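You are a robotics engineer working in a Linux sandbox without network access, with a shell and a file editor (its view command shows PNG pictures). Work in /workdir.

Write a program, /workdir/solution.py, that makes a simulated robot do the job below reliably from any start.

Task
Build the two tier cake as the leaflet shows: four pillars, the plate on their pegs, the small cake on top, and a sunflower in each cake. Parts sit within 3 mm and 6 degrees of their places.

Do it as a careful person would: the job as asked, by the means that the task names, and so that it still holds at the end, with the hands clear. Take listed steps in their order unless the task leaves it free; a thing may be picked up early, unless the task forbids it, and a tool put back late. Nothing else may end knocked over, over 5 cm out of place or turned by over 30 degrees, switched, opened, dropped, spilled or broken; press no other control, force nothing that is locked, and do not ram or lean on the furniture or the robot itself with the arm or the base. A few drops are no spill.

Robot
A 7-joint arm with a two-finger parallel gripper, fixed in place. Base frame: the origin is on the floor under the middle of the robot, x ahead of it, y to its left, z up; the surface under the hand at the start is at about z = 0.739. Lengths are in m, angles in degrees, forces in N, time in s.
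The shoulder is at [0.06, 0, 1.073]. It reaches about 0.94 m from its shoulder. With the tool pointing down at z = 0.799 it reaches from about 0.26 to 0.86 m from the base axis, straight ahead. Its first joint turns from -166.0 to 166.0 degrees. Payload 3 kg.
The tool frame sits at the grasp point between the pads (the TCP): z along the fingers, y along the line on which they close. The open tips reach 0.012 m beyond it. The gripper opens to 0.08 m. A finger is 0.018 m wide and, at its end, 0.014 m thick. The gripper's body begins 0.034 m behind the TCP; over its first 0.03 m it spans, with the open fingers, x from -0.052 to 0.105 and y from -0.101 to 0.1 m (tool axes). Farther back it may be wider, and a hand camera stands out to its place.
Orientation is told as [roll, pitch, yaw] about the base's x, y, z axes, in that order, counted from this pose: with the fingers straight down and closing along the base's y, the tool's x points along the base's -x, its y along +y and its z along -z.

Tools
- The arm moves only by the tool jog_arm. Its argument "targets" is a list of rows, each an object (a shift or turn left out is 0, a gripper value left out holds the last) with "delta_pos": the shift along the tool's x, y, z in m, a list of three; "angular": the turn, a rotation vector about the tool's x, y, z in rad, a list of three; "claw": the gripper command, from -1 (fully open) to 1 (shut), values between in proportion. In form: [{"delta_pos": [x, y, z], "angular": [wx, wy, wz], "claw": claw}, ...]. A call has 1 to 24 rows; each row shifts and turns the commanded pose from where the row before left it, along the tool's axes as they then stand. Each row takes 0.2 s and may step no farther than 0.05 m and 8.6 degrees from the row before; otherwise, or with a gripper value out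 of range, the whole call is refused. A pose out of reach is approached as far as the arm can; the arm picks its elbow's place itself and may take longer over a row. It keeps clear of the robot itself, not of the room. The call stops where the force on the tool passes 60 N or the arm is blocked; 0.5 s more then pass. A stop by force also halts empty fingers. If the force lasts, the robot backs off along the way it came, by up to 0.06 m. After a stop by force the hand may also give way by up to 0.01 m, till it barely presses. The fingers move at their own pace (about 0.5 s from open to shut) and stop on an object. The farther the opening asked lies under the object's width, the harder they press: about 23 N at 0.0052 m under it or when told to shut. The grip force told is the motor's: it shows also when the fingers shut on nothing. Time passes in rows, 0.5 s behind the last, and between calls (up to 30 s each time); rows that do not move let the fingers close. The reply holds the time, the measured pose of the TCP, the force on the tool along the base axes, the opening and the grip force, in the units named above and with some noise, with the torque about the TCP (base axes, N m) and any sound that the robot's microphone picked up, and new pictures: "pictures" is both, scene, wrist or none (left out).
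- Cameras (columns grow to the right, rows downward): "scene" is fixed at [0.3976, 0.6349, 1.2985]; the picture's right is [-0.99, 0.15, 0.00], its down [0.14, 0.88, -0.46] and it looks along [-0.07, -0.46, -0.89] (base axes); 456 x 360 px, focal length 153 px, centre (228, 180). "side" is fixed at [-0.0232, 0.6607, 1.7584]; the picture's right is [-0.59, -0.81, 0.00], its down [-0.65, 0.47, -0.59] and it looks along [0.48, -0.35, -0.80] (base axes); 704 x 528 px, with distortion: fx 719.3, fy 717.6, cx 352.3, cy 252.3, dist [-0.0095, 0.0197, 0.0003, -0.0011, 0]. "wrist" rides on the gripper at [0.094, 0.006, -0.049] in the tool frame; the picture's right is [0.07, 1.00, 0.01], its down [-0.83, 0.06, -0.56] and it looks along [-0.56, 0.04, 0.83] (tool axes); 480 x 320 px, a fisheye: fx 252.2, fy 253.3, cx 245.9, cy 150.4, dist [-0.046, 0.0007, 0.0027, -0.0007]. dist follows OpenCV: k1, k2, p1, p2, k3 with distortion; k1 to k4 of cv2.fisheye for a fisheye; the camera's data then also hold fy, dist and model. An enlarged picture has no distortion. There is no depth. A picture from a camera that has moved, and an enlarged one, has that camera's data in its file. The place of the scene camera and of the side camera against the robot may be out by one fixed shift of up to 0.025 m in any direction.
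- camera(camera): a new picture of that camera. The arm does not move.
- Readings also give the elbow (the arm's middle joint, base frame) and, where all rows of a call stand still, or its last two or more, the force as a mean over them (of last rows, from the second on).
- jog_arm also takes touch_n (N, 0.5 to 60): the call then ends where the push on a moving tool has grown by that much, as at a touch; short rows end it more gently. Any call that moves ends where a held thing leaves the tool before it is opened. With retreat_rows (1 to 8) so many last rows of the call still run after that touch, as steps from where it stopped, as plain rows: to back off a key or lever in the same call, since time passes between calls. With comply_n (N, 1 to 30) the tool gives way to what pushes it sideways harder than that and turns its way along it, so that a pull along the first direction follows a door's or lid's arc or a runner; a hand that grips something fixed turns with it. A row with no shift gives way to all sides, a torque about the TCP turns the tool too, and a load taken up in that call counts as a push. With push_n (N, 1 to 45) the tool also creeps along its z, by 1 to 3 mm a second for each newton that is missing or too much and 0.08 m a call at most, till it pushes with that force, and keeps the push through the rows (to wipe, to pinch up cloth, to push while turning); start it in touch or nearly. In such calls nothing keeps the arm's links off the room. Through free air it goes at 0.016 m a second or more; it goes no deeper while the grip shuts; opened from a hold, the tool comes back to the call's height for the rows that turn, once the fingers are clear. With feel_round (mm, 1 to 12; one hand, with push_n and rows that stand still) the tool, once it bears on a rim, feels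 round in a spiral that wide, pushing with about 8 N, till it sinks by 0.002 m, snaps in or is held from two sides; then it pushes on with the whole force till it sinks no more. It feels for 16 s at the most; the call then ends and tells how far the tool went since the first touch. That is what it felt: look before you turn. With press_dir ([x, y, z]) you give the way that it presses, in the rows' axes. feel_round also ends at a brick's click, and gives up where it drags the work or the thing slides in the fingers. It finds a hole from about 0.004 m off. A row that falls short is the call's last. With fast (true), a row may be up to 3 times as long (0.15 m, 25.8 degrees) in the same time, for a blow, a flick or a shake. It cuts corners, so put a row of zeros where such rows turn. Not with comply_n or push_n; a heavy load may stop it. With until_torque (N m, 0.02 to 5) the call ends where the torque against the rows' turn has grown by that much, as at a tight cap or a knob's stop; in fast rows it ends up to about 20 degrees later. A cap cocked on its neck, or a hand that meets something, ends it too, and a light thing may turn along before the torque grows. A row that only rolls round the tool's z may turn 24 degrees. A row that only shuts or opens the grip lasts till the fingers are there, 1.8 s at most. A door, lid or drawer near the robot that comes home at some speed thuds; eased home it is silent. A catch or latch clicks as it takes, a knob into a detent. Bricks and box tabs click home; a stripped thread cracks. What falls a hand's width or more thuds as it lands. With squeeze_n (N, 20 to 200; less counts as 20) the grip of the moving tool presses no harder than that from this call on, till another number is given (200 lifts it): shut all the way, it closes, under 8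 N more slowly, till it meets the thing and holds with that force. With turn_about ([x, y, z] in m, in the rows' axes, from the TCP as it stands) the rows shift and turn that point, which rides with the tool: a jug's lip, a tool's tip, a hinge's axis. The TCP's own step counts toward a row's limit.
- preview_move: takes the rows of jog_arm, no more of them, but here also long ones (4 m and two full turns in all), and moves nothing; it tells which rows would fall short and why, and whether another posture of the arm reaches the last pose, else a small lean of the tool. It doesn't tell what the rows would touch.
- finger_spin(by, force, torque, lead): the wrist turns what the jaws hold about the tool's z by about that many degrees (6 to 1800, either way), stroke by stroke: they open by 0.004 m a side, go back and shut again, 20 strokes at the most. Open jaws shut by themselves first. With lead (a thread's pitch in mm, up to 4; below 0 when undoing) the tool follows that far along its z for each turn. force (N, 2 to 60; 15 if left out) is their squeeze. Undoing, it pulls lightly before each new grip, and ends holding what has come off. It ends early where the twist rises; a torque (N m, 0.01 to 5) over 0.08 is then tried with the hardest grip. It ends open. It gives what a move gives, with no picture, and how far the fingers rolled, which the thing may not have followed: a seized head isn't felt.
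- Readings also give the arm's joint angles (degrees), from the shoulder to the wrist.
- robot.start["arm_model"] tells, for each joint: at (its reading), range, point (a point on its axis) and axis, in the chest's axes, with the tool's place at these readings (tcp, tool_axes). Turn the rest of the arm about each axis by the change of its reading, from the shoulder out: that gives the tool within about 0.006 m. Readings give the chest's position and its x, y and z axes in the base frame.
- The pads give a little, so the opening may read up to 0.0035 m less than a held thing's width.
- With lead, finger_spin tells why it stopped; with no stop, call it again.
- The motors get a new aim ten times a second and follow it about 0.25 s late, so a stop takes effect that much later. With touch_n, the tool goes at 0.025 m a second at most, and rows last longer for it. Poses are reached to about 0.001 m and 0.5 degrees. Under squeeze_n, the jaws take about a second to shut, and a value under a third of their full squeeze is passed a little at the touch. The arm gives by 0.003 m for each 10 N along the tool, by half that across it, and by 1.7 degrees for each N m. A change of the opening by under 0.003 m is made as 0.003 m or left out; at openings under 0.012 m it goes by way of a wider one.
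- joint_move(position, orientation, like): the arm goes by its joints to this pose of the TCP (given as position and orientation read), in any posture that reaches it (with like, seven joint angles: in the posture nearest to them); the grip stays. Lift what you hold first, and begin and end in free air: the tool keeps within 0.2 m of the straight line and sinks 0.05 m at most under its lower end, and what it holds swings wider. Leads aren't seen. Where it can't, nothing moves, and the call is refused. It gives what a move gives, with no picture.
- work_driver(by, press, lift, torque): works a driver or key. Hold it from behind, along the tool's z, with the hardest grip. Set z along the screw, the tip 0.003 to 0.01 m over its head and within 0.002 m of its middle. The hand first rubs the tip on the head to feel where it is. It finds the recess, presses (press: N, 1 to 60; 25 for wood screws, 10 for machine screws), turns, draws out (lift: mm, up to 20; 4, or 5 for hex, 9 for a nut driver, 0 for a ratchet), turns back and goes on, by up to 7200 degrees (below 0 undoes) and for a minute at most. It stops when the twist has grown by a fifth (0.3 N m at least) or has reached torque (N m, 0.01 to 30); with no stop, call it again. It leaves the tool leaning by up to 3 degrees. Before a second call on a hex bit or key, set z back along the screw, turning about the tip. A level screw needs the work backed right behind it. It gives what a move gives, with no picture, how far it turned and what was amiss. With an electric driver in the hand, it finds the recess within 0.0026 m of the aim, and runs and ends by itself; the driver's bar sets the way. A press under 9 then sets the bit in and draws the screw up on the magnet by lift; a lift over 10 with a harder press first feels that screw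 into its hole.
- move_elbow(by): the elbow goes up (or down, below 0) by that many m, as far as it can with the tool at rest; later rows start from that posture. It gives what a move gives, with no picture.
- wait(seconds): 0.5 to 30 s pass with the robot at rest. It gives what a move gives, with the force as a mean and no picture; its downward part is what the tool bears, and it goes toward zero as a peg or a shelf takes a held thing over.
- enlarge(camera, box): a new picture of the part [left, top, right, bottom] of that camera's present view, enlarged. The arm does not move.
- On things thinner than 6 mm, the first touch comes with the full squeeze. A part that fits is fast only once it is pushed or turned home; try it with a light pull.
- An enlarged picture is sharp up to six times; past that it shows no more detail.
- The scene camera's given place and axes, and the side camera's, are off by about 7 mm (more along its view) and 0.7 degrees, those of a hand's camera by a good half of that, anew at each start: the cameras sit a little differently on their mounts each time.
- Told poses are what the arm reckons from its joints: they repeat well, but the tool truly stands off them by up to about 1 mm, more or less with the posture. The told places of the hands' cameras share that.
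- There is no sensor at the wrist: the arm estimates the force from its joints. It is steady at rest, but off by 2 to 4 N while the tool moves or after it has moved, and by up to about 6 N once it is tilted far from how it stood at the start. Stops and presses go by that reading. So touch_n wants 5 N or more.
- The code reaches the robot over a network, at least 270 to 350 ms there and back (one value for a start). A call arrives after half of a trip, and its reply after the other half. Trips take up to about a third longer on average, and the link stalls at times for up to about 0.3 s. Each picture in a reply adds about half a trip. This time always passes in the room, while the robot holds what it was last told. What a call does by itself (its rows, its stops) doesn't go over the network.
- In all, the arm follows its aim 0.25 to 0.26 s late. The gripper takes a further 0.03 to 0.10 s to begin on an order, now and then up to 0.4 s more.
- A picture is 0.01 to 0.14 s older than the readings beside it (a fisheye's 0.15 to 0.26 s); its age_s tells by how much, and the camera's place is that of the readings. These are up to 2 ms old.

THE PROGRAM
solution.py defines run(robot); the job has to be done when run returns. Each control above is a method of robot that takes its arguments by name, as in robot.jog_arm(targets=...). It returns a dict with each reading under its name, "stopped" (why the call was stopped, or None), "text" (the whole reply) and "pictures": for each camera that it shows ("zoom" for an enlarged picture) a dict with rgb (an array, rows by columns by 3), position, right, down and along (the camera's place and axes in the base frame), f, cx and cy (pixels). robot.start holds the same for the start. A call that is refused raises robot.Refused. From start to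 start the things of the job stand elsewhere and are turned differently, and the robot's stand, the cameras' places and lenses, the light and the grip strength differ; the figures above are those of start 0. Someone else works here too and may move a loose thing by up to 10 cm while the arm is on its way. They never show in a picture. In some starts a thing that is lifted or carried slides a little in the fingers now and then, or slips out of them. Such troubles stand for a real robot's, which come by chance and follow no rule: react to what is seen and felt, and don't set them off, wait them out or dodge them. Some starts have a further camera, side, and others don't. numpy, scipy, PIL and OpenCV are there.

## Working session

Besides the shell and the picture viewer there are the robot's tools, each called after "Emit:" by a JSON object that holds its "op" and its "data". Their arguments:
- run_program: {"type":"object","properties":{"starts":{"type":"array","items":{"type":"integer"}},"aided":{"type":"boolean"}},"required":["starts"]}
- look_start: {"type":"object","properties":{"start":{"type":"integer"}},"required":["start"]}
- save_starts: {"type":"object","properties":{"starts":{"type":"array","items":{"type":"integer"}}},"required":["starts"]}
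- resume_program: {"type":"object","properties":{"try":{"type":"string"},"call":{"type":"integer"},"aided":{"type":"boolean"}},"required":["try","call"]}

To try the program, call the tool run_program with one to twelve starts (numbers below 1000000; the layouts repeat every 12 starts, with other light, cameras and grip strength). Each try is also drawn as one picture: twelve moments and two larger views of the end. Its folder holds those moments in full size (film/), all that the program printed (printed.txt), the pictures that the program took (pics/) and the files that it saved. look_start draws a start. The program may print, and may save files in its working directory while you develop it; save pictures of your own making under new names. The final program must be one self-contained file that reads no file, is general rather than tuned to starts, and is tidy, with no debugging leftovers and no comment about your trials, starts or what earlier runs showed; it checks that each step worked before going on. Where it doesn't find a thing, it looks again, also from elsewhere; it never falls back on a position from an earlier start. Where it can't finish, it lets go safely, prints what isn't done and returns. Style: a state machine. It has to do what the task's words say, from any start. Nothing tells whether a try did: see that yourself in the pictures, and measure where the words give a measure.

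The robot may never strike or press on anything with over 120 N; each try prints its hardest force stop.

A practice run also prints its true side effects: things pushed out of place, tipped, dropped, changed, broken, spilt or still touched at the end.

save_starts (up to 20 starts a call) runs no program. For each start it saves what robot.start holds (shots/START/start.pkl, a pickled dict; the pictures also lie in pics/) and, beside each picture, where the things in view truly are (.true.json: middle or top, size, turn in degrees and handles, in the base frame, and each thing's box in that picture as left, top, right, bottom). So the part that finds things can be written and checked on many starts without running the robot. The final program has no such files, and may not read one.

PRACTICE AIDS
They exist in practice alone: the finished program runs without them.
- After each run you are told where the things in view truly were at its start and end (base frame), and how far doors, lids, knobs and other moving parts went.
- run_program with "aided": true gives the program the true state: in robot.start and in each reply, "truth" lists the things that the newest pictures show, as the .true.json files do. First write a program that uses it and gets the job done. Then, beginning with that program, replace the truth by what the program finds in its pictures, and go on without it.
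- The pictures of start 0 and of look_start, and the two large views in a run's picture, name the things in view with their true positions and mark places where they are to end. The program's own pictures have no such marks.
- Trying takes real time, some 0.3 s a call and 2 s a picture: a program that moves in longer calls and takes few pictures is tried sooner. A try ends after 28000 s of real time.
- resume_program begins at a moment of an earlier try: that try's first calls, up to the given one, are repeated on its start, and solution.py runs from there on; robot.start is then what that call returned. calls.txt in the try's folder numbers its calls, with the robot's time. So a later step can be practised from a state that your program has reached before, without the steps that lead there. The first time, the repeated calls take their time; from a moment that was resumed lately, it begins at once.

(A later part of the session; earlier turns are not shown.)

```bash
cd /workdir && cat src/03_sight.py
```

```text
# ---------------------------------------------------------------------------------- outline fits

class View:
    """A picture of the wrist camera, with the pose from which it was taken."""

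    def __init__(self, picture, mount, bracket):
        axes = np.array([picture["right"], picture["down"], picture["along"]], float).T
        self.told = Pose(picture["position"], Rotation.from_matrix(axes).as_matrix())
        self.pose = self.told @ mount
        self.tool = self.told @ bracket.inverse()
        self.lens = Lens(picture)
        self.rgb = np.asarray(picture["rgb"], np.float32)
        self.free = np.zeros(self.rgb.shape[:2], np.uint8)
        self.free[3:-3, 3:-3] = 1
        self.squash = 0.0   # by what share a soft thing in the hand shows narrower than it is
        self.cache = {}

    def pixels(self, points):
        squashed = points - self.squash * self.tool.inward(points)[..., 1:2] * self.tool.R[:, 1]
        return self.lens.pixels(self.pose.inward(squashed))

    def screen(self, hull):
        """Leaves out what a convex body hides."""
        ahead = hull[unit(self.pose.inward(hull))[:, 2] > 0.1]
        if len(ahead) > 2:
            cv2.fillConvexPoly(self.free, cv2.convexHull(self.pixels(ahead).astype(np.int32)), 0)

    def at(self, image, pixels):
        rows, columns = self.free.shape
        whole = np.rint(pixels).astype(int)
        return image[whole[..., 1].clip(0, rows - 1), whole[..., 0].clip(0, columns - 1)]

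    def tint(self, name):
        if name not in self.cache:
            smooth = cv2.GaussianBlur(self.rgb, (0, 0), 0.8)
            self.cache[name] = TINTS[name](*np.moveaxis(np.log(smooth + 40), 2, 0))
        return self.cache[name]

    def slopes(self, name, blur):
        """The height of the tint's steps along the columns and the rows."""
        if (name, blur) not in self.cache:
            down, right = np.gradient(cv2.GaussianBlur(self.tint(name), (0, 0), blur))
            self.cache[name, blur] = np.dstack([right, down]) * (2.5 * blur * self.free[..., None])
        return self.cache[name, blur]


class Lens:
    def __init__(self, picture):
        self.focal = np.array([picture["f"], picture.get("fy") or picture["f"]], float)
        self.centre = np.array([picture["cx"], picture["cy"]]) - 0.5
        self.fisheye = picture["dist"] if picture.get("model") == "fisheye" else None
        self.size = np.array(np.shape(picture["rgb"])[1::-1])

    def pixels(self, points):
        if self.fisheye is None:
            return self.centre + self.focal * points[..., :2] / np.maximum(points[..., 2:], 1e-3)
        angle = np.minimum(np.arctan2(norm(points[..., :2]), points[..., 2]), 1.4)
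        bent = angle * np.polyval([*self.fisheye[::-1], 1], angle ** 2)
        return self.centre + self.focal * unit(points[..., :2]) * bent[..., None]


class Trace:
    """The outline of one solid as it should show in one view."""
    CONTRAST = 0.12

    def __init__(self, solid, pose, scale, view):
        points, normals = solid.outline(pose.inward(view.pose.p) / scale)
        self.solid, self.view = solid, view
        self.points, self.normals = pose.outward(points * scale), normals @ pose.R.T
        self.pixels = view.pixels(self.points)
        self.per_mm = view.pixels(self.points + MM * self.normals) - self.pixels

    def votes(self, shifts, blur):
        """How much of the outline meets an edge, for each shift in the picture."""
        blur = max(1, round(blur * (1 + self.solid.rough / 2)))
        slopes = self.view.at(self.view.slopes(self.solid.tint, blur), self.pixels[::2] + shifts[:, None])
        normals = unit(self.per_mm[::2])
        across = -(slopes * normals).sum(2)
        across = abs(across) if self.solid.either_way else across
        along = slopes[..., 0] * normals[:, 1] - slopes[..., 1] * normals[:, 0]
        return np.tanh(np.maximum(across - abs(along), 0) / (3 * self.CONTRAST)).sum(1)

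    def find_edges(self, shift, window):
        """Notes how far outside each visible point the edge lies (mm), and how sure it is."""
        seen = self.view.at(self.view.free, self.pixels + shift) > 0
        self.points, self.normals = self.points[seen], self.normals[seen]
        self.pixels, self.per_mm = self.pixels[seen], self.per_mm[seen]
        self.misses = self.sure = np.zeros(0)
        if not seen.any():
            return self
        step = 0.5 / norm(self.per_mm).mean()
        half = int((window + self.solid.rough) / step) + 2
        offsets = np.arange(-half - 8, half + 9) * step
        probes = (self.pixels + shift)[:, None] + self.per_mm[:, None] * offsets[:, None]
        tints = ndimage.map_coordinates(self.view.tint(self.solid.tint),
                                        [probes[..., 1], probes[..., 0]], order=1, mode="nearest")
        fall = -10 * ndimage.gaussian_filter1d(tints, 2.5, order=1)[:, 7:-7]
        fall = abs(fall) if self.solid.either_way else fall
        rows, peak = np.arange(len(fall)), fall[:, 1:-1].argmax(1) + 1
        before, top, after = fall[rows, peak - 1], fall[rows, peak], fall[rows, peak + 1]
        between = np.clip(0.5 * (after - before) / (2 * top - before - after + 1e-9), -1, 1)
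        self.misses = (peak - 1 - half + between) * step + self.per_mm @ shift / norm(self.per_mm) ** 2
        self.sure = np.clip(top / self.CONTRAST - 0.3, 0, 1) * (top >= np.maximum(before, after))
        return self

    def jacobian(self, frame):
        """How far (mm) the points move outward as the thing shifts (mm) and turns (degrees)."""
        normals = self.normals @ frame.R
        return np.hstack([normals, np.cross(frame.inward(self.points), normals) * DEG / MM])


def nudged(pose, frame, step):
    """The pose after a shift (mm) and turn (degrees) in the given frame."""
    return frame @ Pose(step[:3] * MM, rotation(step[3:6] * DEG)) @ frame.inverse() @ pose


def best_shift(shape, pose, scale, view, within):
    """The shift in the picture, up to so many mm, at which the outline fits best, and its score."""
    per_mm = view.lens.focal[0] * MM / max(view.pose.inward(pose.p)[2], 0.05)
    step = max(0.8, within / 14)
    offsets = np.arange(-(within // step), within // step + 1) * step * per_mm
    shifts = np.stack(np.meshgrid(offsets, offsets), axis=-1).reshape(-1, 2)
    traces = [Trace(solid, pose, scale, view) for solid in shape]
    votes = sum(trace.votes(shifts, 0.7 * step * per_mm) for trace in traces)
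    return shifts[votes.argmax()], 2 * votes.max() / sum(len(trace.points) + 1 for trace in traces)


def robust_step(traces, jacobian, drift, spread, window):
    """One least squares step that ignores stray edges; each kind of outline may show a bit fat."""
    profiles = list(dict.fromkeys(trace.solid.profile for trace in traces))
    kinds = np.concatenate([np.full(len(t.misses), profiles.index(t.solid.profile)) for t in traces])
    rough = np.concatenate([np.full(len(t.misses), t.solid.rough) for t in traces])
    misses = np.concatenate([trace.misses for trace in traces])
    weights = np.concatenate([trace.sure for trace in traces]) / (0.4 + 0.4 * rough) ** 2
    rows = np.hstack([jacobian, np.eye(len(profiles))[kinds]])
    stiffness = np.r_[spread, np.full(len(profiles), 0.15)] ** -2.0
    pull = stiffness * np.r_[drift, np.zeros(len(profiles))]
    trust = 1.0
    for softness in (2, 1, 0.5, 0.3, 0.2, 0.2, 0.2, 0.2):
        weighted = rows.T * (weights * trust)
        step = np.linalg.solve(weighted @ rows + np.diag(stiffness), weighted @ misses - pull)
        trust = 1 / (1 + ((misses - rows @ step) / (softness * window + rough)) ** 2)
    return step[:len(drift)]


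@dataclass
class Fit:
    pose: Pose
    quality: float   # the share of the visible outline that lies on an edge
    traces: list

    @property
    def error(self):
        return np.minimum(abs(np.concatenate([[1.0]] + [trace.misses for trace in self.traces])), 0.6).mean()


def agreement(traces):
    hits = sum((t.sure * (abs(t.misses) < 0.6 + t.solid.rough)).sum() for t in traces)
    return hits / (sum(len(trace.misses) for trace in traces) + 5)


def fit(shape, scale, guesses, views, spread, within, frame=None):
    """Fits a shape to the views, starting from the most promising of the guessed poses.

    spread: how far the pose may lie off the guess (mm and degrees), in the axes of frame.
    within: how far (mm) to search for the outline in each view.
    Of several views each may slip a little, since the arm does not know its pose exactly.
    """
    starts = [(guess, [best_shift(shape, guess, scale, view, within) for view in views])
              for guess in guesses]
    starts.sort(key=lambda start: -sum(score for _, score in start[1]))
    spread = np.r_[spread, np.full(3 * len(views), 0.6 if len(views) > 1 else 0.01)]
    fits = []
    for pose, found in starts[:3]:
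        shifts, drift = [shift for shift, _ in found], np.zeros(len(spread))
        pivot = frame or Pose(pose.p)
        for window in (2.5, 2.0, 1.5, 1.0, 0.8, None):
            traces = [Trace(solid, pose.shifted(slip * MM), scale, view).find_edges(shift, window or 2.0)
                      for view, shift, slip in zip(views, shifts, drift[6:].reshape(-1, 3)) for solid in shape]
            if window:
                jacobian = np.vstack([np.c_[t.jacobian(pivot), np.kron([t.view is v for v in views], t.normals)]
                                      for t in traces])
                step = robust_step(traces, jacobian, drift, spread, window)
                pose, drift, shifts = nudged(pose, pivot, step), drift + step, np.zeros((len(views), 2))
        fits.append(Fit(pose, agreement(traces), traces))
    return max(fits, key=lambda one: one.quality)


def calibrate(views, cake, scale, mount):
    """Finds the large cake's pose, the kit's scale and the camera's error on its bracket together."""
    shifts = [best_shift(LARGE_CAKE, cake, scale, view, 10)[0] for view in views]
    spread = [50, 50, 15, 0.1, 0.1, 20, 3, 3, 7, 0.5, 0.5, 0.5, 4]
    for window in (3.0, 2.5, 2.0, 1.5, 1.0, 0.8, 0.8):
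        traces = [Trace(solid, cake, scale, view).find_edges(shift, window)
                  for view, shift in zip(views, shifts) for solid in LARGE_CAKE]
        pivot = Pose(cake.p)
        jacobian = np.vstack([np.c_[t.jacobian(pivot), -t.jacobian(t.view.pose),
                                    ((t.points - cake.p) * t.normals).sum(1) / MM / 100] for t in traces])
        drift = np.r_[0, 0, 0, swing(UP, cake.axis) / DEG,
                      mount.p / MM, rotation_vector(mount.R) / DEG, 100 * (scale - 1)]
        step = robust_step(traces, jacobian, drift, spread, window)
        cake, mount = nudged(cake, pivot, step), mount @ nudged(Pose(), Pose(), step[6:])
        scale, shifts = scale * (1 + step[12] / 100), np.zeros((len(views), 2))
        for view in views:
            view.pose = view.told @ mount
    traces = [Trace(solid, cake, scale, view).find_edges(np.zeros(2), 2.0)
              for view in views for solid in LARGE_CAKE]
    return Fit(cake, agreement(traces), traces), scale, mount


def turned_to_marks(pose, scale, views, tint, count, rings):
    """The pose, turned about its axis so that x points at one of so many evenly spaced marks."""
    samples = 720 // count
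    points = pose.outward(np.array([r * circle(count * samples) + z * UP for r, z in rings]) * MM * scale)
    tints = np.array([view.at(view.tint(tint), view.pixels(points)) for view in views])
    folded = ndimage.gaussian_filter1d(tints.reshape(-1, samples).mean(0), 7, mode="wrap")
    return pose @ Pose(R=yaw(2 * np.pi * folded.argmax() / (count * samples)))




def measured_icing(pose, scale, view):
    """The small cake's icing, with each strand at the angle at which it shows."""
    rings = np.array([r * circle(1440) + z * UP for r, z in ICING.profile[-3:]])
    tints = view.at(view.tint(ICING.tint), view.pixels(pose.outward(rings * MM * scale)))
    iced = tints > (np.percentile(tints, 30) + np.percentile(tints, 85)) / 2
    share = ndimage.gaussian_filter1d(iced.mean(0), 18, mode="wrap")
    peaks = (share == ndimage.maximum_filter1d(share, 120, mode="wrap")) & (share > 0.3)
    return replace(ICING, angles=tuple(np.flatnonzero(peaks) * 2 * np.pi / len(share)))
```

```bash
cd /workdir && cat src/04_find.py src/05_arm.py
```

```text
# -------------------------------------------------------------------------------- rough finding

def ramp(value, low, high):
    return np.clip((value - low) / (high - low), 0, 1)


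def colour_maps(view):
    """How much each pixel looks like each stuff; the hand's own fingers tell what white is."""
    fingers = view.rgb[3:-3, 3:-3][view.free[3:-3, 3:-3] == 0]
    balanced = view.rgb * 180 / np.percentile(fingers, 75, axis=0)
    r, g, b = np.moveaxis(cv2.GaussianBlur(balanced.astype(np.float32), (0, 0), 0.6), 2, 0)
    warm = (r - b) / (r + b + 20)
    cloth = ndimage.minimum_filter(ndimage.uniform_filter(warm, 5), 41)
    light = r / np.median(r[warm < np.percentile(warm[b > 90], 30)])
    pale = ramp(warm - cloth, 0.035, 0.07) * ramp(warm, 0.14, 0.09) * ramp(light, 0.85, 1.1)
    return {
        "sponge": ramp(warm, 0.3, 0.42) * ramp(g / (r + 5), 0.4, 0.5),
        "velvet": ramp((r - g) / (r + g + 20), 0.2, 0.3) * ramp((r + b - 2 * g) / (r + 20), 0.1, 0.25),
        "petal": ramp((g - b) / (g + 20), 0.42, 0.55) * ramp(g, 50, 80) * ramp(r - g, -10, 5),
        "stick": ndimage.grey_opening(pale, 3),
        "thing": ramp(warm, 0.0, 0.04) * ramp(light, 0.75, 0.95),
        "print": ndimage.grey_closing(ramp(ndimage.black_tophat(np.log(g + 20), 11), 0.1, 0.25), 15),
        "white": TINTS["white"](*np.log(np.array([r, g, b]) + 40)),
    }


class Chart:
    """Top views of the table, made from a sweep of plain pictures, and the things that they show."""
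    CELL = 3 * MM
    CORNER = np.array([-0.36, -0.93])
    SIZE = (460, 620)

    def __init__(self, views, table, scale):
        self.views, self.table, self.scale = views, table, scale
        self.maps = [colour_maps(view) for view in views]
        self.xy = self.CORNER + np.moveaxis(np.indices(self.SIZE), 0, 2) * self.CELL
        self.fixtures = np.full(self.SIZE, table)   # how high the blocks and the leaflet stand

    def cells(self, points):
        cells = np.rint((points[:, :2] - self.CORNER) / self.CELL).astype(np.int32)
        return cells.clip(0, np.array(self.SIZE, np.int32) - 1)

    def within(self, point, radius):
        return norm(self.xy - point[:2]) < radius

    def layers(self, stuff, height):
        """For each view, what it shows at that height over the table, and where it sees at all."""
        points = np.dstack([self.xy, np.full(self.SIZE, self.table + height)])
        for view, maps in zip(self.views, self.maps):
            pixels = view.pixels(points).astype(np.float32)
            seen = cv2.remap(view.free, pixels, None, cv2.INTER_NEAREST)
            yield (cv2.remap(maps[stuff], pixels, None, cv2.INTER_LINEAR),
                   seen * ramp(norm(points - view.pose.p), 0.95, 0.6))

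    @staticmethod
    def merged(layers):
        values, weights = (np.array(column) for column in zip(*layers))
        return ((values * weights).sum(0) / (weights.sum(0) + 0.3)).astype(np.float32)

    def level(self, stuff, height):
        return self.merged(self.layers(stuff, height))

    def ring_mean(self, image, inner, outer):
        half = int(outer * self.scale / self.CELL)
        radii = norm(np.indices((2 * half + 1,) * 2).T - half) * self.CELL / self.scale
        ring = (radii >= inner) & (radii <= outer)
        return cv2.filter2D(image, -1, ring / ring.sum())

    def peaks(self, scores, least, apart, most):
        """The best places in {height: score}, the best first."""
        heights, stack = list(scores), np.array(list(scores.values()))
        best, found = stack.max(0) * self.within(SHOULDER, 0.98), []
        while best.max() > least and len(found) < most:
            row, column = np.unravel_index(best.argmax(), self.SIZE)
            found.append(np.r_[self.xy[row, column], self.table + heights[stack[:, row, column].argmax()]])
            best[self.within(found[-1], apart)] = 0
        return found

    def blobs(self, stuff, heights, ring, around):
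        levels = {height: self.level(stuff, height) for height in heights}
        return {height: self.ring_mean(level, *ring) - self.ring_mean(level, *around)
                for height, level in levels.items()}

    def large_cakes(self):
        return self.peaks(self.blobs("sponge", [0.03], (0, 0.125), (0.15, 0.17)), 0.25, 0.2, 1)

    def small_cakes(self):
        return self.peaks(self.blobs("velvet", [0.03, 0.06], (0, 0.056), (0.062, 0.075)), 0.06, 0.1, 2)

    def plates(self):
        layers = []
        for white, seen in self.layers("white", 0.005):
            steps = []
            for way in circle(24)[:, :2] * self.scale / self.CELL:
                inside, rim, outside = (np.roll(white, np.rint(-way * radius).astype(int), (0, 1))
                                        for radius in (0.045, 0.072, 0.085))
                steps.append(ramp(np.minimum(inside, rim) - outside, 0.0, 0.12))
            layers.append((np.mean(steps, axis=0), ndimage.minimum_filter(seen, 40)))
        return self.peaks({0.005: self.merged(layers)}, 0.6, 0.1, 2)

    def flowers(self):
        found = []
        for _ in range(3):
            scores = self.blobs("petal", [0.028, 0.042, 0.075], (0.018, 0.04), (0.046, 0.06))
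            scores[0.042] *= 1.15
            for middle in self.peaks(scores, 0.08, 0.1, 1):
                self.set_aside(middle + 0.052 * self.scale * circle(24))
                found.append(middle)
        return found

    def flowers_on(self, cake):
        scores = self.blobs("petal", [0.06, 0.095, 0.13], (0.02, 0.04), (0, 0.014))
        return self.peaks({z: score * self.within(cake, 0.16) for z, score in scores.items()}, 0.25, 0.06, 3)

    def pillars(self):
        """The standing ones, then the lying ones."""
        levels = [self.level("stick", height * self.scale) for height in (0.04, 0.07, 0.1)]
        score = np.cbrt(np.prod([self.ring_mean(level, 0, 0.007) for level in levels], axis=0))
        standing = self.peaks({0.068: score - self.ring_mean(score, 0.016, 0.024)}, 0.25, 0.038, 5)
        for middle in standing:
            self.set_aside(np.vstack([middle + 0.016 * circle(12) + z * UP for z in (-0.035, 0.035)]))
        return standing + self.peaks(self.blobs("stick", [0.01], (0, 0.03), (0.045, 0.06)), 0.12, 0.05, 4)

    def leaflet(self):
        """The middle of the leaflet's front edge: a straight border with print behind it."""
        printed = self.level("print", 0.0)
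        covered = np.maximum(printed, self.level("thing", 0.0))
        offsets = np.moveaxis(np.indices((171, 171)) - 85, 0, 2) * self.CELL
        options = []
        for heading in np.arange(-120, 120, 5) * DEG:
            depth, side = np.moveaxis(offsets @ yaw(heading)[:2, :2], 2, 0)
            sheet = (abs(depth - 0.08) < 0.07) * (abs(side) < 0.2)
            border = np.sign(depth) * (abs(depth) < 0.03) * (abs(side) < 0.2)
            score = (cv2.filter2D(printed, -1, sheet / sheet.sum())
                     * cv2.filter2D(covered, -1, border / abs(border).sum()))
            options.append((score.max(), heading, *self.xy.reshape(-1, 2)[score.argmax()]))
        _, heading, x, y = max(options)
        return Pose((x, y, self.table), yaw(heading))

    def set_aside(self, hull):
        """Takes a thing that has been found out of all views."""
        for view in self.views:
            view.screen(hull)

    def raised(self, heights, hull):
        """The heights, with a convex body stood among them in five terraces."""
        for z in np.linspace(hull[:, 2].min(), hull[:, 2].max(), 6)[:-1]:
            mask = np.zeros(self.SIZE, np.uint8)
            cv2.fillConvexPoly(mask, cv2.convexHull(self.cells(hull[hull[:, 2] >= z])[:, ::-1]), 1)
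            heights = np.maximum(heights, mask * (z + np.ptp(hull[:, 2]) / 5))
        return heights

    def loose_parts(self, cake):
        """Rough middles of the flowers, pillars, plate and small cake; also charts the fixtures."""
        plates, small_cakes, on_cake = self.plates(), self.small_cakes(), self.flowers_on(cake)
        self.set_aside(cake + LARGE_CAKE_BODY.hull() * self.scale * (1.05, 1.05, 1))
        for middle in plates[:1] + small_cakes[:1]:
            self.set_aside(np.r_[middle[:2], max(middle[2] - 0.03, self.table)] + 0.088 * self.scale * circle(24))
        leaflet = self.leaflet().outward(LEAFLET)
        self.set_aside(leaflet)
        flowers = self.flowers() + on_cake
        blocks = ndimage.grey_opening(self.level("thing", 0.035) > 0.45, 5)
        self.fixtures = self.raised(self.table + 0.045 * blocks, leaflet)
        return flowers, self.pillars(), plates, small_cakes
# ---------------------------------------------------------------------------------- arm and eye

def stance(pose):
    """A tool pose as bearing, reach, height, lean (two values) and twist of the wrist."""
    attitude = yaw(-bearing(pose.p)) @ pose.R @ FINGERS_DOWN
    lean = swing(UP, attitude[:, 2])
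    twist = Pose(R=rotation(-lean) @ attitude).heading
    return np.r_[bearing(pose.p), reach(pose.p), pose.p[2], lean[:2], wrap(twist - 45 * DEG) + 45 * DEG]


def from_stance(angle, radius, z, lean_x=0.0, lean_y=0.0, twist=0.0):
    return Pose(polar(angle, radius, z),
                yaw(angle) @ rotation([lean_x, lean_y, 0]) @ yaw(twist) @ FINGERS_DOWN)


def stretch(pose):
    """How far the wrist is from the shoulder; the arm is straight at 0.719 m."""
    shoulder = pose.inward(SHOULDER)
    return np.hypot(shoulder[2] + 0.207, norm(shoulder[:2]) - 0.088)


def route(start, goal, height, stride):
    """Poses, one a row, that lead up to a height, round the robot and down to the goal."""
    first, last = stance(start), stance(goal)
    raised = [np.r_[end[:2], max(height, end[2]), end[3:]] for end in (first, last)]
    for corner, end in zip(raised, (start, goal)):
        corner[1] -= max(0, stretch(from_stance(*corner)) - max(0.7, stretch(end)))
    stances = [first]
    for a, b in zip([first, *raised], [*raised, last]):
        change = b - a
        length = np.hypot(change[0] * max(a[1], b[1]), norm(change[1:3]))
        lean = max(norm(a[3:5]), norm(b[3:5]))
        turn = abs(change[0] + change[5]) + norm(change[3:5]) + abs(change[0]) * lean
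        count = int(np.ceil(max(length, 0.31 * turn) / stride - 1e-6))
        stances += list(np.linspace(a, b, count + 1)[1:])
    eased = ndimage.uniform_filter1d(np.array(stances + [last] * 2), 3, axis=0, mode="nearest")
    return [from_stance(*one) for one in eased]


def line(start, goal, step):
    turn = rotation_vector(start.R.T @ goal.R)
    count = int(max(norm(goal.p - start.p) / step, norm(turn) / (5 * DEG))) + 1
    return [Pose(start.p + share * (goal.p - start.p), start.R @ rotation(share * turn))
            for share in np.arange(1, count + 1) / count]


class Arm:
    ROW_TIME = 0.2
    PAD_GIVE = 0.13 * MM   # for each newton
    JAW_STEP = 3.2 * MM    # the jaws make no smaller move

    def __init__(self, robot):
        self.robot = robot
        self.note(robot.start)

    def note(self, reply):
        turned = Rotation.from_euler("xyz", reply["orientation"], degrees=True).as_matrix()
        self.pose = Pose(reply["position"], turned @ FINGERS_DOWN)
        self.force = np.array(reply["wrist_force"], float)
        self.gap, self.squeeze = reply["finger_gap"], reply["gripper_force"]
        self.joints = reply["joint angles"]
        return reply.get("stopped")

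    def rows(self, path):
        steps = [a.inverse() @ b for a, b in zip([self.pose] + path, path)]
        return [{"delta_pos": step.p.tolist(), "angular": rotation_vector(step.R).tolist()}
                for step in steps]

    def can_follow(self, path):
        thinned = path[::-(len(path) // 24 + 1)][::-1]
        try:
            return "fall short" not in self.robot.preview_move(targets=self.rows(thinned))["text"]
        except self.robot.Refused:
            return False

    def follow(self, path, **options):
        """Moves through the poses; returns why it was stopped, if it was."""
        for _ in range(6):
            rows = self.rows(path)
            stops = (self.note(self.robot.jog_arm(targets=rows[first:first + 24], **options))
                     for first in range(0, len(rows), 24))
            stopped = next(filter(None, stops), None)
            if not (stopped and "left the tool" in stopped and self.holds()):
                break
            nearest = np.argmin([norm(pose.outward(0.1 * X) - self.pose.outward(0.1 * X)) for pose in path])
            path = line(self.pose, path[nearest], 0.01) + path[nearest + 1:]
        return stopped

    def slide(self, goal, speed, **options):
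        return self.follow(line(self.pose, goal, speed * self.ROW_TIME), **options)

    def settle(self, goal, point=np.zeros(3), within=0.3 * MM):
        """Nudges the sticking joints until a point that rides with the tool stands over its goal."""
        for attempt in range(10):
            lack = goal.outward(point) - self.pose.outward(point)
            if norm(lack * (1, 1, 0.3)) < within * (1 + attempt / 8):
                break
            aim = self.pose.shifted(lack)
            self.follow([aim.shifted(1.5 * MM * UP), aim, aim, aim])

    def raise_elbow(self):
        """Brings back an elbow that has wandered off to one side; the tool stays where it is."""
        if abs(self.joints[2]) > 20:
            angles = Rotation.from_matrix(self.pose.R @ FINGERS_DOWN).as_euler("xyz", degrees=True)
            like = [min(bearing(self.pose.p) / DEG, 95), self.joints[1], 0, *self.joints[3:]]
            with suppress(self.robot.Refused):
                self.note(self.robot.joint_move(position=self.pose.p.tolist(), orientation=angles.tolist(),
                                                like=[float(angle) for angle in like]))

    def rest(self):
        """Stands still for a moment; returns the grip force."""
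        self.note(self.robot.wait(seconds=0.5))
        return self.squeeze

    def set_gap(self, gap):
        rows = [{"claw": float(np.clip(1 - gap / 0.04, -1, 1))}] + [{"delta_pos": [0, 0, 0]}] * 2
        self.note(self.robot.jog_arm(targets=rows))

    def close_on(self, gap, force):
        """Closes to that gap, and a step or two further if the thing is too soft to bear that force."""
        for steps_left in (2, 1, 0):
            self.set_gap(gap)
            lack = force - min(self.rest(), self.rest())
            if lack < 0.2 * force or not steps_left:
                break
            step = min(self.JAW_STEP, 0.85 * MM * lack)
            if step < self.JAW_STEP:
                self.set_gap(gap + self.JAW_STEP)
            gap -= step

    def holds(self):
        """Whether something still presses on the pads; a light grip may read as none for a moment."""
        for _ in range(2):
            if self.squeeze < 0.9:
                self.rest()
        return self.squeeze >= 0.9


class Eye:
    """The wrist camera."""

    def __init__(self, robot, arm):
        self.robot, self.arm = robot, arm
        view = View(robot.camera(camera="wrist")["pictures"]["wrist"], Pose(), Pose())
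        self.lens = view.lens
        self.bracket = arm.pose.inverse() @ view.told   # where the camera is said to sit on the tool
        self.mount = Pose()                             # how it truly sits against that

    def pixels(self, tool, points):
        return self.lens.pixels((tool @ self.bracket @ self.mount).inward(points))

    def look(self, points=None, margin=0.0):
        """A picture, enlarged to the given points and a margin (m) round them where they allow it."""
        self.arm.rest()
        box = None
        if points is not None:
            around = points[:, None] + margin * np.vstack([np.eye(3), -np.eye(3)])
            pixels = self.pixels(self.arm.pose, around.reshape(-1, 3)).clip(0, self.lens.size)
            side = max(int(np.ptp(pixels, axis=0).max()), 80)
            if side < self.lens.size[1]:
                corner = np.clip((pixels.min(0) + pixels.max(0) - side) // 2, 0, self.lens.size - side)
                box = [int(value) for value in (*corner, *(corner + side))]
        if box:
            picture = self.robot.enlarge(camera="wrist", box=box)["pictures"]["zoom"]
        else:
            picture = self.robot.camera(camera="wrist")["pictures"]["wrist"]
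        view = View(picture, self.mount, self.bracket)
        for hull in finger_hulls(self.arm.gap):
            view.screen(view.tool.outward(hull))
        return view
```

```bash
cd /workdir && cat src/06_plan.py
```

```text
# ------------------------------------------------------------------------------ parts and grips

@dataclass(frozen=True, eq=False)
class Kind:
    """A kind of part, how to see it and how to hold it; sizes are nominal."""
    name: str
    shape: tuple
    round_shape: tuple    # for searching: it looks the same however it is turned about its axis
    height: float
    middle: float         # the height of what the chart shows of it
    tilts: tuple          # by about how many degrees it may lie tilted when it has fallen
    width: float          # where it is held
    slack: float          # how much wider the jaws open
    pinch: float          # how far under the width they are sent at first
    force: float          # with how much it is to be held
    tips: float           # how high the finger tips stand on the part
    press: float          # how far past its seat it is lowered; a squeezed ring won't pass its post
    aside: float = 0.0    # how far from its axis the grip is
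    roll: float = 0.0     # by how much the outer finger of such a grip is rolled downward
    leans: tuple = (0,)   # by how many degrees the hand may lean against its axis
    marks: tuple = ()     # what tells its turn: tint, count, and the rings that they lie on
    turns: int = 24       # in how many ways round it may be seated
    large: bool = False   # whether one picture tells how far off it is

    @property
    def soft(self):
        return self.force < 7

    def hull(self, pose, scale):
        return pose.outward(np.vstack([solid.hull() for solid in self.shape]) * scale)


FLOWER = Kind("sunflower", FLOWER_SHAPE, ROUND_FLOWER, height=51.3 * MM, middle=42 * MM, tilts=(23, 47, 68),
              width=34.2 * MM, slack=12 * MM, pinch=5.3 * MM, force=3.0, tips=42.5 * MM, press=-0.5 * MM,
              leans=(0, 12, 22, 30, 37, 44, 52, 60, 68), marks=("yellow", 11, ((42, 41.5), (43, 41.5))))
PILLAR = Kind("pillar", PILLAR_SHAPE, WHOLE_PILLAR, height=97.6 * MM, middle=62 * MM, tilts=(65, 90, 115),
              width=20 * MM, slack=14 * MM, pinch=5 * MM, force=12, tips=77 * MM, press=1.5 * MM,
              leans=(0, 20, 40, 55, 70, 90))
PLATE = Kind("plate", PLATE_SHAPE, PLATE_RIM, height=37.5 * MM, middle=5 * MM, tilts=(15, 30),
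             width=20.5 * MM, slack=16 * MM, pinch=6 * MM, force=12, tips=17 * MM, press=1.5 * MM,
             leans=(0, 12, 22), marks=("dark", 4, ((62, 6), (64, 6))), turns=4, large=True)
SMALL_CAKE = Kind("small cake", SMALL_CAKE_SHAPE, SMALL_CAKE_SHAPE, height=56 * MM, middle=30 * MM,
                  tilts=(15, 30), width=51 * MM, slack=8.4 * MM, pinch=2.9 * MM, force=6.0, tips=18 * MM,
                  press=-31.5 * MM, aside=36.8 * MM, roll=15 * DEG,
                  marks=("white", 12, ((30, 55), (38, 53), (46, 48))), turns=12, large=True)


@dataclass(frozen=True, eq=False)
class Step:
    """A step of the leaflet."""
    name: str
    kind: Kind
    seat: np.ndarray   # where the part's foot belongs, from the top of the large cake's tube
    depth: float       # how far it slides into or onto what takes it


LOWER_STEPS = (
    Step("sunflower in the large cake", FLOWER, -32.5 * MM * UP, 33 * MM),
    *(Step(f"{name} pillar", PILLAR, PEG_CIRCLE[k] - 32.4 * MM * UP, 33 * MM)
      for name, k in (("far", 0), ("left", 1), ("right", 3), ("near", 2))))
PLATE_STEP = Step("plate on the pillars", PLATE, 59 * MM * UP, 6.5 * MM)
CAKE_STEP = Step("small cake on the plate", SMALL_CAKE, 65 * MM * UP, 31.5 * MM)
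STEPS = (*LOWER_STEPS, PLATE_STEP, CAKE_STEP, Step("sunflower in the small cake", FLOWER, 89 * MM * UP, 8 * MM))

HAND = np.vstack([lattice((-52, -101, -100), (38, 101, -34), 15),
                  lattice((38, -25, -85), (115, 35, -34), 15),
                  lattice((-50, -50, -290), (50, 50, -100), 30)]) * MM


def grips(kind, part, scale, table):
    """The tool poses that hold a part, each with how far the hand leans against its axis."""
    fingers = np.vstack(finger_hulls(kind.width))
    if part.tilt > 70 * DEG:
        uphill = part.R.T @ UP
        headings = np.arctan2(uphill[1], uphill[0]) + np.array([0, np.pi])
    else:
        headings = np.arange(0, 360, 15) * DEG
    for lean, side in product(np.unique(np.outer(kind.leans, (-1, 1))) * DEG, (1, -1) if kind.aside else (0,)):
        attitude = rotation(lean * Y - side * kind.roll * X) @ FINGERS_DOWN
        if kind is PILLAR:
            grasp = (kind.tips * scale + 12 * MM) * UP
        else:
            corner = np.array([9 * np.sign(-lean), 0, 12]) * MM
            along = corner * (min(1, abs(lean) / (40 * DEG)), 0, 1)
            grasp = (-(attitude @ along)[0], side * kind.aside * scale, kind.tips * scale - (attitude @ corner)[2])
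        for heading in headings:
            tool = part @ Pose(R=yaw(heading)) @ Pose(grasp, attitude)
            lowest = tool.outward(fingers)[:, 2].min()
            yield tool.shifted(max(0, table + 1 * MM - lowest) * UP), abs(lean)


def strain(tool):
    """How awkward a tool pose is for the arm."""
    _, _, _, lean_x, lean_y, twist = stance(tool)
    if stretch(tool) > 0.7185 or abs(twist - 45 * DEG) > 150 * DEG:
        return np.inf
    return (6 * ramp(stretch(tool), 0.69, 0.7185) ** 2 + 0.2 * abs(twist) + lean_x ** 2 + 0.5 * lean_y ** 2
            + ramp(abs(twist - 45 * DEG), 135 * DEG, 150 * DEG))


class Terrain:
    """How high things stand over each cell of a chart."""
    MARGINS = (0.0, 0.009, 0.018, 0.03)

    def __init__(self, chart, hulls):
        self.chart = chart
        heights = reduce(chart.raised, hulls, chart.fixtures)
        self.grown = [ndimage.maximum_filter(heights, 1 + 2 * round(margin / chart.CELL))
                      for margin in self.MARGINS]

    def room(self, points):
        """About how far the points keep from everything, up to the widest margin."""
        cells = tuple(self.chart.cells(points).T)
        over = [points[:, 2] - heights[cells] for heights in self.grown]
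        return min(self.MARGINS[-1], *(np.maximum(gap, margin).min()
                                       for gap, margin in zip(over, (-np.inf, *self.MARGINS))))

    def crowding(self, tool, gap):
        hand = self.room(tool.outward(HAND))
        fingers = self.room(tool.outward(np.vstack(finger_hulls(gap))))
        return 10 * (1 - hand / self.MARGINS[-1]) ** 2 + 3 * ramp(fingers, 0, -0.03)
```

```bash
cd /workdir && cat src/07_job.py
```

```text
# -------------------------------------------------------------------------------- state machine

class Job:
    """Each state is a method that returns the next state; a Trouble leads to RECOVER."""
    TRIES = 8          # troubles allowed for one step
    GOOD = 0.5         # the least quality of a fit that is believed
    HOVER = 0.075      # how far over its seat a part is brought
    CLEAR = 0.31       # at this height over the table the hand passes over everything

    def __init__(self, robot):
        self.robot = robot
        self.arm = Arm(robot)
        self.eye = Eye(robot, self.arm)
        self.table, self.scale = 0.739, 1.0
        self.cake = None      # the top of the large cake's tube, with x toward a socket
        self.chart = None
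        self.spots = {}       # kind -> rough poses of the loose parts
        self.built = {}       # step -> the part's pose on the large cake
        self.part = None      # the pose of the part to be picked
        self.held = None      # the pose of the held part in the tool frame
        self.turn = 0.0       # how far round its seat the held part goes down
        self.lost = None      # where the part was when it left the hand
        self.troubles = 0

    def run(self):
        state = self.survey
        while state:
            try:
                state = state()
            except (Trouble, self.robot.Refused) as trouble:
                print(f"{state.__name__}: {trouble}")
                self.troubles += 1
                state = self.recover if self.troubles <= self.TRIES and self.step else self.finish

    @property
    def step(self):
        return next((step for step in STEPS if step not in self.built), None)

    @property
    def kind(self):
        return self.step.kind

    # ----- states

    def survey(self):
        """SURVEY: looks round until the large cake shows."""
        views, start = [], bearing(np.array(self.robot.start["position"]))
        for turn in (0, 28, 56, -28, 84, -56, 112, -84):
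            self.travel(from_stance(min(start + turn * DEG, 108 * DEG), 0.38, self.table + 0.38))
            views.append(self.eye.look())
            self.chart = Chart(views, self.table, self.scale)
            for spot in self.chart.large_cakes() if len(views) > 2 else ():
                if self.find_large_cake(spot):
                    return self.calibrate
        raise Trouble("the large cake is not in sight")

    def calibrate(self):
        """CALIBRATE: views the sockets from many sides, for the cake's pose and the camera's own."""
        views = []
        for twist, roll, pitch, aside, height in (
                (0, 0, 0, 0.12, 0.17), (-75, 0, 0, 0, 0.11), (0, 24, 0, 0, 0.12), (0, 0, 0, -0.11, 0.15),
                (0, 0, 24, 0, 0.13), (0, -24, 0, 0, 0.12), (90, 0, 0, 0, 0.1), (170, 0, 0, 0, 0.11),
                (80, 0, 0, 0.1, 0.2)):
            attitude = yaw(bearing(self.cake.p) + twist * DEG) @ rotation(np.array([roll, pitch, 0]) * DEG)
            self.travel(Pose(self.cake.p + attitude @ (0.02, aside, height), attitude @ FINGERS_DOWN))
            views.append(self.eye.look(self.cake.outward(0.08 * circle(12)), 0.005))
            found, self.scale, self.eye.mount = calibrate(views, self.cake, self.scale, self.eye.mount)
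            self.cake = found.pose
            if agreement([trace for trace in found.traces if trace.view is views[-1]]) < self.GOOD:
                raise Trouble("the views of the large cake do not agree")
        outward = bearing(self.cake.p)
        self.cake = Pose(self.cake.p, yaw(outward + wrap(self.cake.heading - outward, np.pi / 2)))
        self.table = self.cake.p[2] - LARGE_CAKE_HEIGHT * self.scale
        return self.sweep

    def sweep(self):
        """SWEEP: charts the table along two arcs; along other ones after each trouble."""
        turns = bearing(self.cake.p) + np.linspace(-1, 1, 6) * (55 + 3 * self.troubles) * DEG
        turns = (turns - max(0, turns.max() - 108 * DEG))[::self.sides(self.cake.p)[1]]
        inner = (0.38, 0.35, 0.32, 0.42)[self.troubles % 4]
        views = []
        for radius, turn in (*product([inner], turns), *product([inner + 0.2], turns[::-1])):
            self.travel(from_stance(turn, radius, self.table + 0.38))
            views.append(self.eye.look())
        self.chart = Chart(views, self.table, self.scale)
        if self.troubles and not any(map(self.find_large_cake, self.chart.large_cakes() + [self.cake.p])):
            print("the top of the large cake does not show as it should")
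        for kind, points in zip((FLOWER, PILLAR, PLATE, SMALL_CAKE), self.chart.loose_parts(self.cake.p)):
            wanted = sum(step.kind is kind for step in STEPS if step not in self.built)
            self.spots[kind] = [Pose(point - kind.middle * self.scale * UP)
                                for point in sorted(points[:wanted], key=reach) + points[wanted:]]
        if self.lost:
            self.spots[self.kind].append(self.lost)
            self.spots[self.kind].sort(key=lambda spot: norm((spot.p - self.lost.p)[:2]))
        return self.find

    def find(self):
        """FIND: looks at the likely spots, one by one, until the next part shows at one."""
        while self.spots[self.kind]:
            self.part = self.inspect(self.spots[self.kind].pop(0))
            if self.part and not any(self.sits(step, self.part, 10 * MM) for step in self.built):
                if self.sits(self.step, self.part, 2 * MM):
                    self.turn = self.part.heading - self.cake.heading
                    return self.verify
                return self.pick
        raise Trouble(f"no {self.kind.name} is in sight")

    def pick(self):
        """PICK: looks once more from just above the part, grips it and lifts it clear."""
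        kind, arm = self.kind, self.arm
        grip = self.choose_grip()
        arm.set_gap(self.opening)
        self.travel(self.before(grip))
        view = self.eye.look(kind.hull(self.part, self.scale), 0.008)
        found = fit(kind.shape, self.scale, [self.part], [view], [1.5, 1.5, 0.03, 0.3, 0.3, 1], 6,
                    self.middle(self.part))
        if found.quality < 0.8 * self.GOOD or norm(found.pose.p - self.part.p) > 5 * MM:
            raise Trouble(f"the {kind.name} is no longer where it was")
        grip, self.part = found.pose @ self.part.inverse() @ grip, found.pose
        self.expect(arm.slide(grip, 0.015, touch_n=9))
        arm.settle(grip, within=0.7 * MM)
        arm.close_on(kind.width * self.scale - kind.pinch, kind.force)
        if not arm.holds():
            raise Trouble(f"the fingers did not meet the {kind.name}")
        self.held = arm.pose.inverse() @ self.part
        self.expect(arm.slide(arm.pose.shifted(0.05 * UP), 0.03))
        return self.carry

    def carry(self):
        """CARRY: brings the part over its seat, and sees that the cake is still there."""
        self.check_grip()
        self.turn = self.choose_turn()
        self.check_cake(self.seated(self.HOVER))
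        self.travel(self.seated(self.HOVER))
        self.check_grip()
        return self.insert

    def insert(self):
        """INSERT: lowers the part slowly into its seat; where it meets a rim, tries close beside."""
        arm, depth, short = self.arm, self.step.depth * self.scale, -self.kind.press * self.scale
        self.expect(arm.slide(self.seated(depth + 12 * MM), 0.04))
        self.check_grip()
        for beside in (np.zeros(3), *(1.8 * MM * circle(6))):
            mouth = self.seated(depth + 2 * MM).shifted(beside)
            arm.slide(mouth, 0.01, touch_n=9)
            arm.settle(mouth, self.held.p)
            arm.slide(self.seated(short).shifted(beside), 0.005, touch_n=7)
            self.check_grip()
            left = (arm.pose @ self.held).p[2] - self.seat().p[2] - max(short, 0)
            if left < 0.55 * depth:
                return self.release
        raise Trouble(f"the {self.kind.name} does not go home")

    def release(self):
        """RELEASE: opens and draws the hand back."""
        self.let_go()
        return self.verify

    def verify(self):
        """VERIFY: measures the part in its seat, and where the cake now stands."""
        step, views = self.step, self.top_views()
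        found = fit(step.kind.shape, self.scale, [self.seat()], views, [2, 2, 5, 3, 3, 3], 8)
        self.cake = self.locate_cake([self.cake], views, 8) or self.cake
        if found.quality < self.GOOD or not self.sits(step, found.pose, 2.8 * MM):
            raise Trouble(f"the {step.kind.name} does not sit in its place")
        self.built[step] = Pose(step.seat * self.scale, yaw(found.pose.heading - self.cake.heading))
        self.troubles, self.lost = 0, None
        print(f"done: {step.name}")
        return self.find if self.step else self.finish

    def recover(self):
        """RECOVER: backs off; tries once more with a part that is still held, or takes stock anew."""
        if self.held and self.arm.holds():
            self.arm.slide(self.arm.pose.shifted(0.04 * UP), 0.02)
            return self.carry if self.troubles % 2 else self.put_back
        self.let_go()
        if self.spots:
            return self.sweep
        self.cake, self.scale, self.eye.mount = None, 1.0, Pose()
        return self.survey

    def put_back(self):
        """PUT BACK: sets the held part down where it was picked."""
        grip = self.part @ self.held.inverse()
        self.travel(grip.shifted(0.06 * UP))
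        self.arm.slide(grip, 0.008, touch_n=7)
        self.let_go()
        return self.sweep

    def finish(self):
        """FINISH: takes the empty hand away, and tells what is left undone."""
        with suppress(Trouble, self.robot.Refused):
            if self.held and self.arm.holds():
                self.put_back()
        with suppress(Trouble, self.robot.Refused):
            if self.step:
                self.let_go()
            self.travel(from_stance(bearing(self.arm.pose.p), 0.36, self.table + 0.42))
        undone = [step.name for step in STEPS if step not in self.built]
        print("not done: " + ", ".join(undone) if undone else "the cake is built")

    # ----- seeing

    def middle(self, part):
        return Pose(part.outward(self.kind.middle * self.scale * UP))

    def landmarks(self):
        """The outlines that show on top of what is built so far, the middle one first."""
        shapes = {step: placed(step.kind.shape, Pose(step.seat, pose.R)) for step, pose in self.built.items()}
        return shapes.get(PLATE_STEP) or sum(
            (shapes.get(step) or placed(SOCKET if step.kind is PILLAR else TUBE, Pose(step.seat * (1, 1, 0)))
             for step in LOWER_STEPS), ())

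    def locate_cake(self, guesses, views, within, rise=0.03):
        """The pose of the large cake by its landmarks, or None; rise is how unsure its height is."""
        found = fit(self.landmarks(), self.scale, guesses, views, [20, 20, rise, 0.03, 0.03, 5], within)
        return Pose(found.pose.p, yaw(found.pose.heading)) if found.quality > self.GOOD else None

    def find_large_cake(self, spot):
        """Looks down on the large cake at a rough spot; tells whether its pose was found."""
        top = np.r_[spot[:2], self.table + LARGE_CAKE_HEIGHT * self.scale]
        self.travel(from_stance(bearing(top), reach(top) + 0.04, self.table + self.CLEAR))
        view = self.eye.look(top + 0.12 * circle(12))
        top = fit(self.landmarks()[:1], self.scale, [Pose(top)], [view], [50, 50] + [0.03] * 4, 45).pose.p
        heading, shares = (self.cake.heading, [0]) if self.cake else (0, [-0.08, -0.04, 0, 0.04, 0.08])
        guesses = [Pose(top + share * (top - view.pose.p), yaw(heading + angle * DEG))
                   for share in shares for angle in range(-45, 45, 3)]
        found = self.locate_cake(guesses, [view], 3, 0.03 if self.cake else 20)
        self.cake = found or self.cake
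        return found is not None

    def top_views(self):
        """Two views of all that stands on the large cake, from either side."""
        top = np.r_[self.cake.p[:2], self.seat().p[2] + self.kind.height * self.scale]
        points = np.vstack([self.kind.hull(self.seat(), self.scale), self.cake.outward(0.08 * circle(12))])
        views = []
        for side in self.sides(top):
            self.travel(from_stance(bearing(top) + side * 0.06 / reach(top), reach(top), top[2] + 0.12))
            views.append(self.eye.look(points, 0.008))
        return views

    def sides(self, point):
        """Left and right of a point, the nearer side first."""
        return (-1, 1) if bearing(self.arm.pose.p) < bearing(point) else (1, -1)

    def inspect(self, spot):
        """The pose of the loose part near a rough one, or None."""
        kind, views, middle = self.kind, [], self.middle(spot)
        upright = middle.shifted(-kind.middle * self.scale * UP)
        around = norm(kind.hull(upright, self.scale) - middle.p).max()
        for side in self.sides(middle.p):
            radius = np.clip(reach(middle.p) - 0.08, 0.36, 0.7)
            angle = min(bearing(middle.p), 110 * DEG - 0.12 / radius) + side * 0.12 / radius
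            self.travel(from_stance(angle, radius, self.table + self.CLEAR))
            views.append(self.eye.look(middle.p[None], around + 0.025))
        tilted = [nudged(upright, middle, np.r_[0, 0, 0, tilt * way])
                  for tilt in kind.tilts for way in circle(min(36, 4 + tilt // 2))]
        fits = []
        for guesses in ([upright], tilted):
            pose = fit(kind.round_shape, self.scale, guesses, views, [20, 20, 20, 8, 8, 5], 24, middle).pose
            if kind.marks:
                pose = turned_to_marks(pose, self.scale, views, *kind.marks)
            fits.append(fit(kind.shape, self.scale, [pose], views, [5, 5, 5, 5, 5, 2], 1, middle))
            if fits[-1].quality > 0.8:
                break
        found = max(fits, key=lambda one: one.quality)
        return found.pose if found.quality > self.GOOD else None

    def check_grip(self):
        """Sees that the part is still held, and measures how it sits in the fingers."""
        kind, arm = self.kind, self.arm
        view = self.eye.look(kind.hull(arm.pose @ self.held, self.scale), 0.006)
        pads = view.tool @ Pose(8 * MM * UP)
        sight = pads @ Pose(R=rotation(swing(X, unit(pads.inward(view.pose.p)))))
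        squash = 1 - (arm.gap + arm.PAD_GIVE * arm.squeeze) / (kind.width * self.scale)
        fits = []
        for view.squash in squash + np.linspace(-0.03, 0.03, 7) if kind.soft else [0.0]:
            fits.append(fit(kind.shape, self.scale, [view.tool @ self.held], [view],
                            [1 if kind.large else 0.01, 1.5, 1.5, 2, 3, 2], 7, sight))
        found = min(fits, key=lambda one: one.error)
        if found.quality < 0.8 * self.GOOD or not arm.holds():
            raise Trouble(f"the {kind.name} is not in the hand as it was")
        self.held = view.tool.inverse() @ found.pose

    def check_cake(self, near):
        """Looks past the held part at the cake, from a tool pose as near the given one as will do."""
        points = self.cake.outward(np.vstack([solid.hull() for solid in self.landmarks()]) * self.scale)
        held = self.kind.hull(self.held, self.scale)
        free = np.zeros(self.eye.lens.size[::-1], np.uint8)
        free[5:230, 20:-20] = 1
        cv2.fillConvexPoly(free, cv2.convexHull(self.eye.pixels(Pose(), held).astype(np.int32)), 0)

        def merit(shift):
            tool = near.shifted(shift)
            if not 0.33 < reach(tool.p) < reach(near.p) + 0.05 or strain(tool) > strain(near) + 0.5:
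                return -np.inf
            pixels = self.eye.pixels(tool, points).astype(int).clip(0, self.eye.lens.size - 1)
            return min(free[pixels[:, 1], pixels[:, 0]].mean(), 0.55) - norm(shift)

        self.travel(near.shifted(max(lattice((-0.2, -0.2, 0), (0.2, 0.2, 0.15), 0.051), key=merit)))
        view = self.eye.look(points, 0.005)
        view.screen(view.tool.outward(held))
        if CAKE_STEP in self.built:
            view.screen(SMALL_CAKE.hull(self.cake @ self.built[CAKE_STEP], self.scale))
        found = self.locate_cake([self.cake], [view], 8)
        if found is None:
            raise Trouble("the large cake is no longer where it was")
        if norm(found.p - self.cake.p) > 2 * MM:   # less is within the error of one slanted view
            self.cake = found

    # ----- planning and moving

    @property
    def opening(self):
        return self.kind.width * self.scale + self.kind.slack

    def seat(self, turn=None):
        return self.cake @ Pose(self.step.seat * self.scale, yaw(self.turn if turn is None else turn))

    def sits(self, step, pose, within):
        return norm(self.cake.inward(pose.p) - step.seat * self.scale) < within and pose.tilt < 5.5 * DEG

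    def seated(self, above=0.0):
        """The tool pose that holds the part so far above its seat."""
        return (self.seat() @ self.held.inverse()).shifted(above * UP)

    @staticmethod
    def before(tool):
        """Where the hand stands before it reaches in, and after it has let go."""
        return tool @ Pose(0.07 * unit((UP - tool.axis) @ tool.R * (1, 0, 1)))

    def terrain(self):
        hulls = [kind.hull(spot, self.scale) for kind, spots in self.spots.items() for spot in spots
                 if norm((spot.p - self.cake.p)[:2]) > 0.16]
        if self.cake:
            hulls += [self.cake.outward(LARGE_CAKE_BODY.hull() * self.scale)]
            hulls += [step.kind.hull(self.cake @ pose, self.scale) for step, pose in self.built.items()]
        return Terrain(self.chart, hulls)

    def turns(self, held, terrain):
        """The ways round in which a part held so can be seated, as (cost, turn), the best first."""
        options = []
        for turn in np.linspace(0, 2 * np.pi, self.kind.turns, endpoint=False):
            tool = self.seat(turn) @ held.inverse()
            options.append((strain(tool) + terrain.crowding(tool, self.opening), turn))
        return sorted(options)

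    def choose_grip(self):
        terrain = self.terrain()
        options = [(strain(tool) + terrain.crowding(tool, self.opening) + 3 * lean ** 2 + lean, tool)
                   for tool, lean in grips(self.kind, self.part, self.scale, self.table)]
        options = [(cost + 0.5 * self.turns(tool.inverse() @ self.part, terrain)[0][0], tool)
                   for cost, tool in sorted(options, key=lambda option: option[0])[:16]]
        for cost, tool in sorted(options, key=lambda option: option[0]):
            if cost < np.inf and self.arm.can_follow(self.path(self.before(tool)) + [tool]):
                return tool
        raise Trouble(f"the {self.kind.name} is out of reach")

    def choose_turn(self):
        for cost, turn in self.turns(self.held, self.terrain()):
            tool = self.seat(turn) @ self.held.inverse()
            if cost < np.inf and self.arm.can_follow(self.path(tool.shifted(self.HOVER * UP)) + [tool]):
                return turn
        raise Trouble(f"the {self.kind.name} cannot be seated as it is held")

    def path(self, goal):
        """The lowest route to the goal on which the hand and its load keep clear."""
        start, stride = self.arm.pose, 0.022 if self.held else 0.045
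        if self.chart is None:
            return route(start, goal, goal.p[2], stride)
        points = [HAND, *finger_hulls(self.arm.gap)]
        points = np.vstack(points + ([self.kind.hull(self.held, self.scale)] if self.held else []))
        terrain = self.terrain()
        ends = [(end.p, terrain.room(end.outward(points)) - 2 * MM) for end in (start, goal)]

        def clear(pose):
            wanted = min(0.025, *(room + 0.5 * max(0, norm((pose.p - p)[:2]) - 0.02) for p, room in ends))
            return terrain.room(pose.outward(points)) > wanted

        for height in (0, *np.arange(max(start.p[2], goal.p[2]), self.table + 0.42, 0.025)):
            path = route(start, goal, height, stride)
            if all(clear(pose) for a, b in zip(path, path[1:]) for pose in line(a, b, 0.02)):
                break
        return path

    def travel(self, goal):
        off = self.arm.pose.inverse() @ goal
        if norm(off.p) > 4 * MM or norm(rotation_vector(off.R)) > 1.5 * DEG:
            self.expect(self.arm.follow(self.path(goal)))
            self.arm.raise_elbow()

    def let_go(self):
        """Opens the fingers and draws them back."""
        if self.held:
            self.lost, self.held = self.arm.pose @ self.held, None
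        self.arm.set_gap(max(self.opening, self.arm.gap))
        self.arm.rest()
        if self.arm.pose.p[2] < self.table + self.CLEAR:
            self.expect(self.arm.slide(self.before(self.arm.pose), 0.04))

    @staticmethod
    def expect(stopped):
        if stopped:
            raise Trouble(f"the arm was stopped: {stopped}")


def run(robot):
    Job(robot).run()
```

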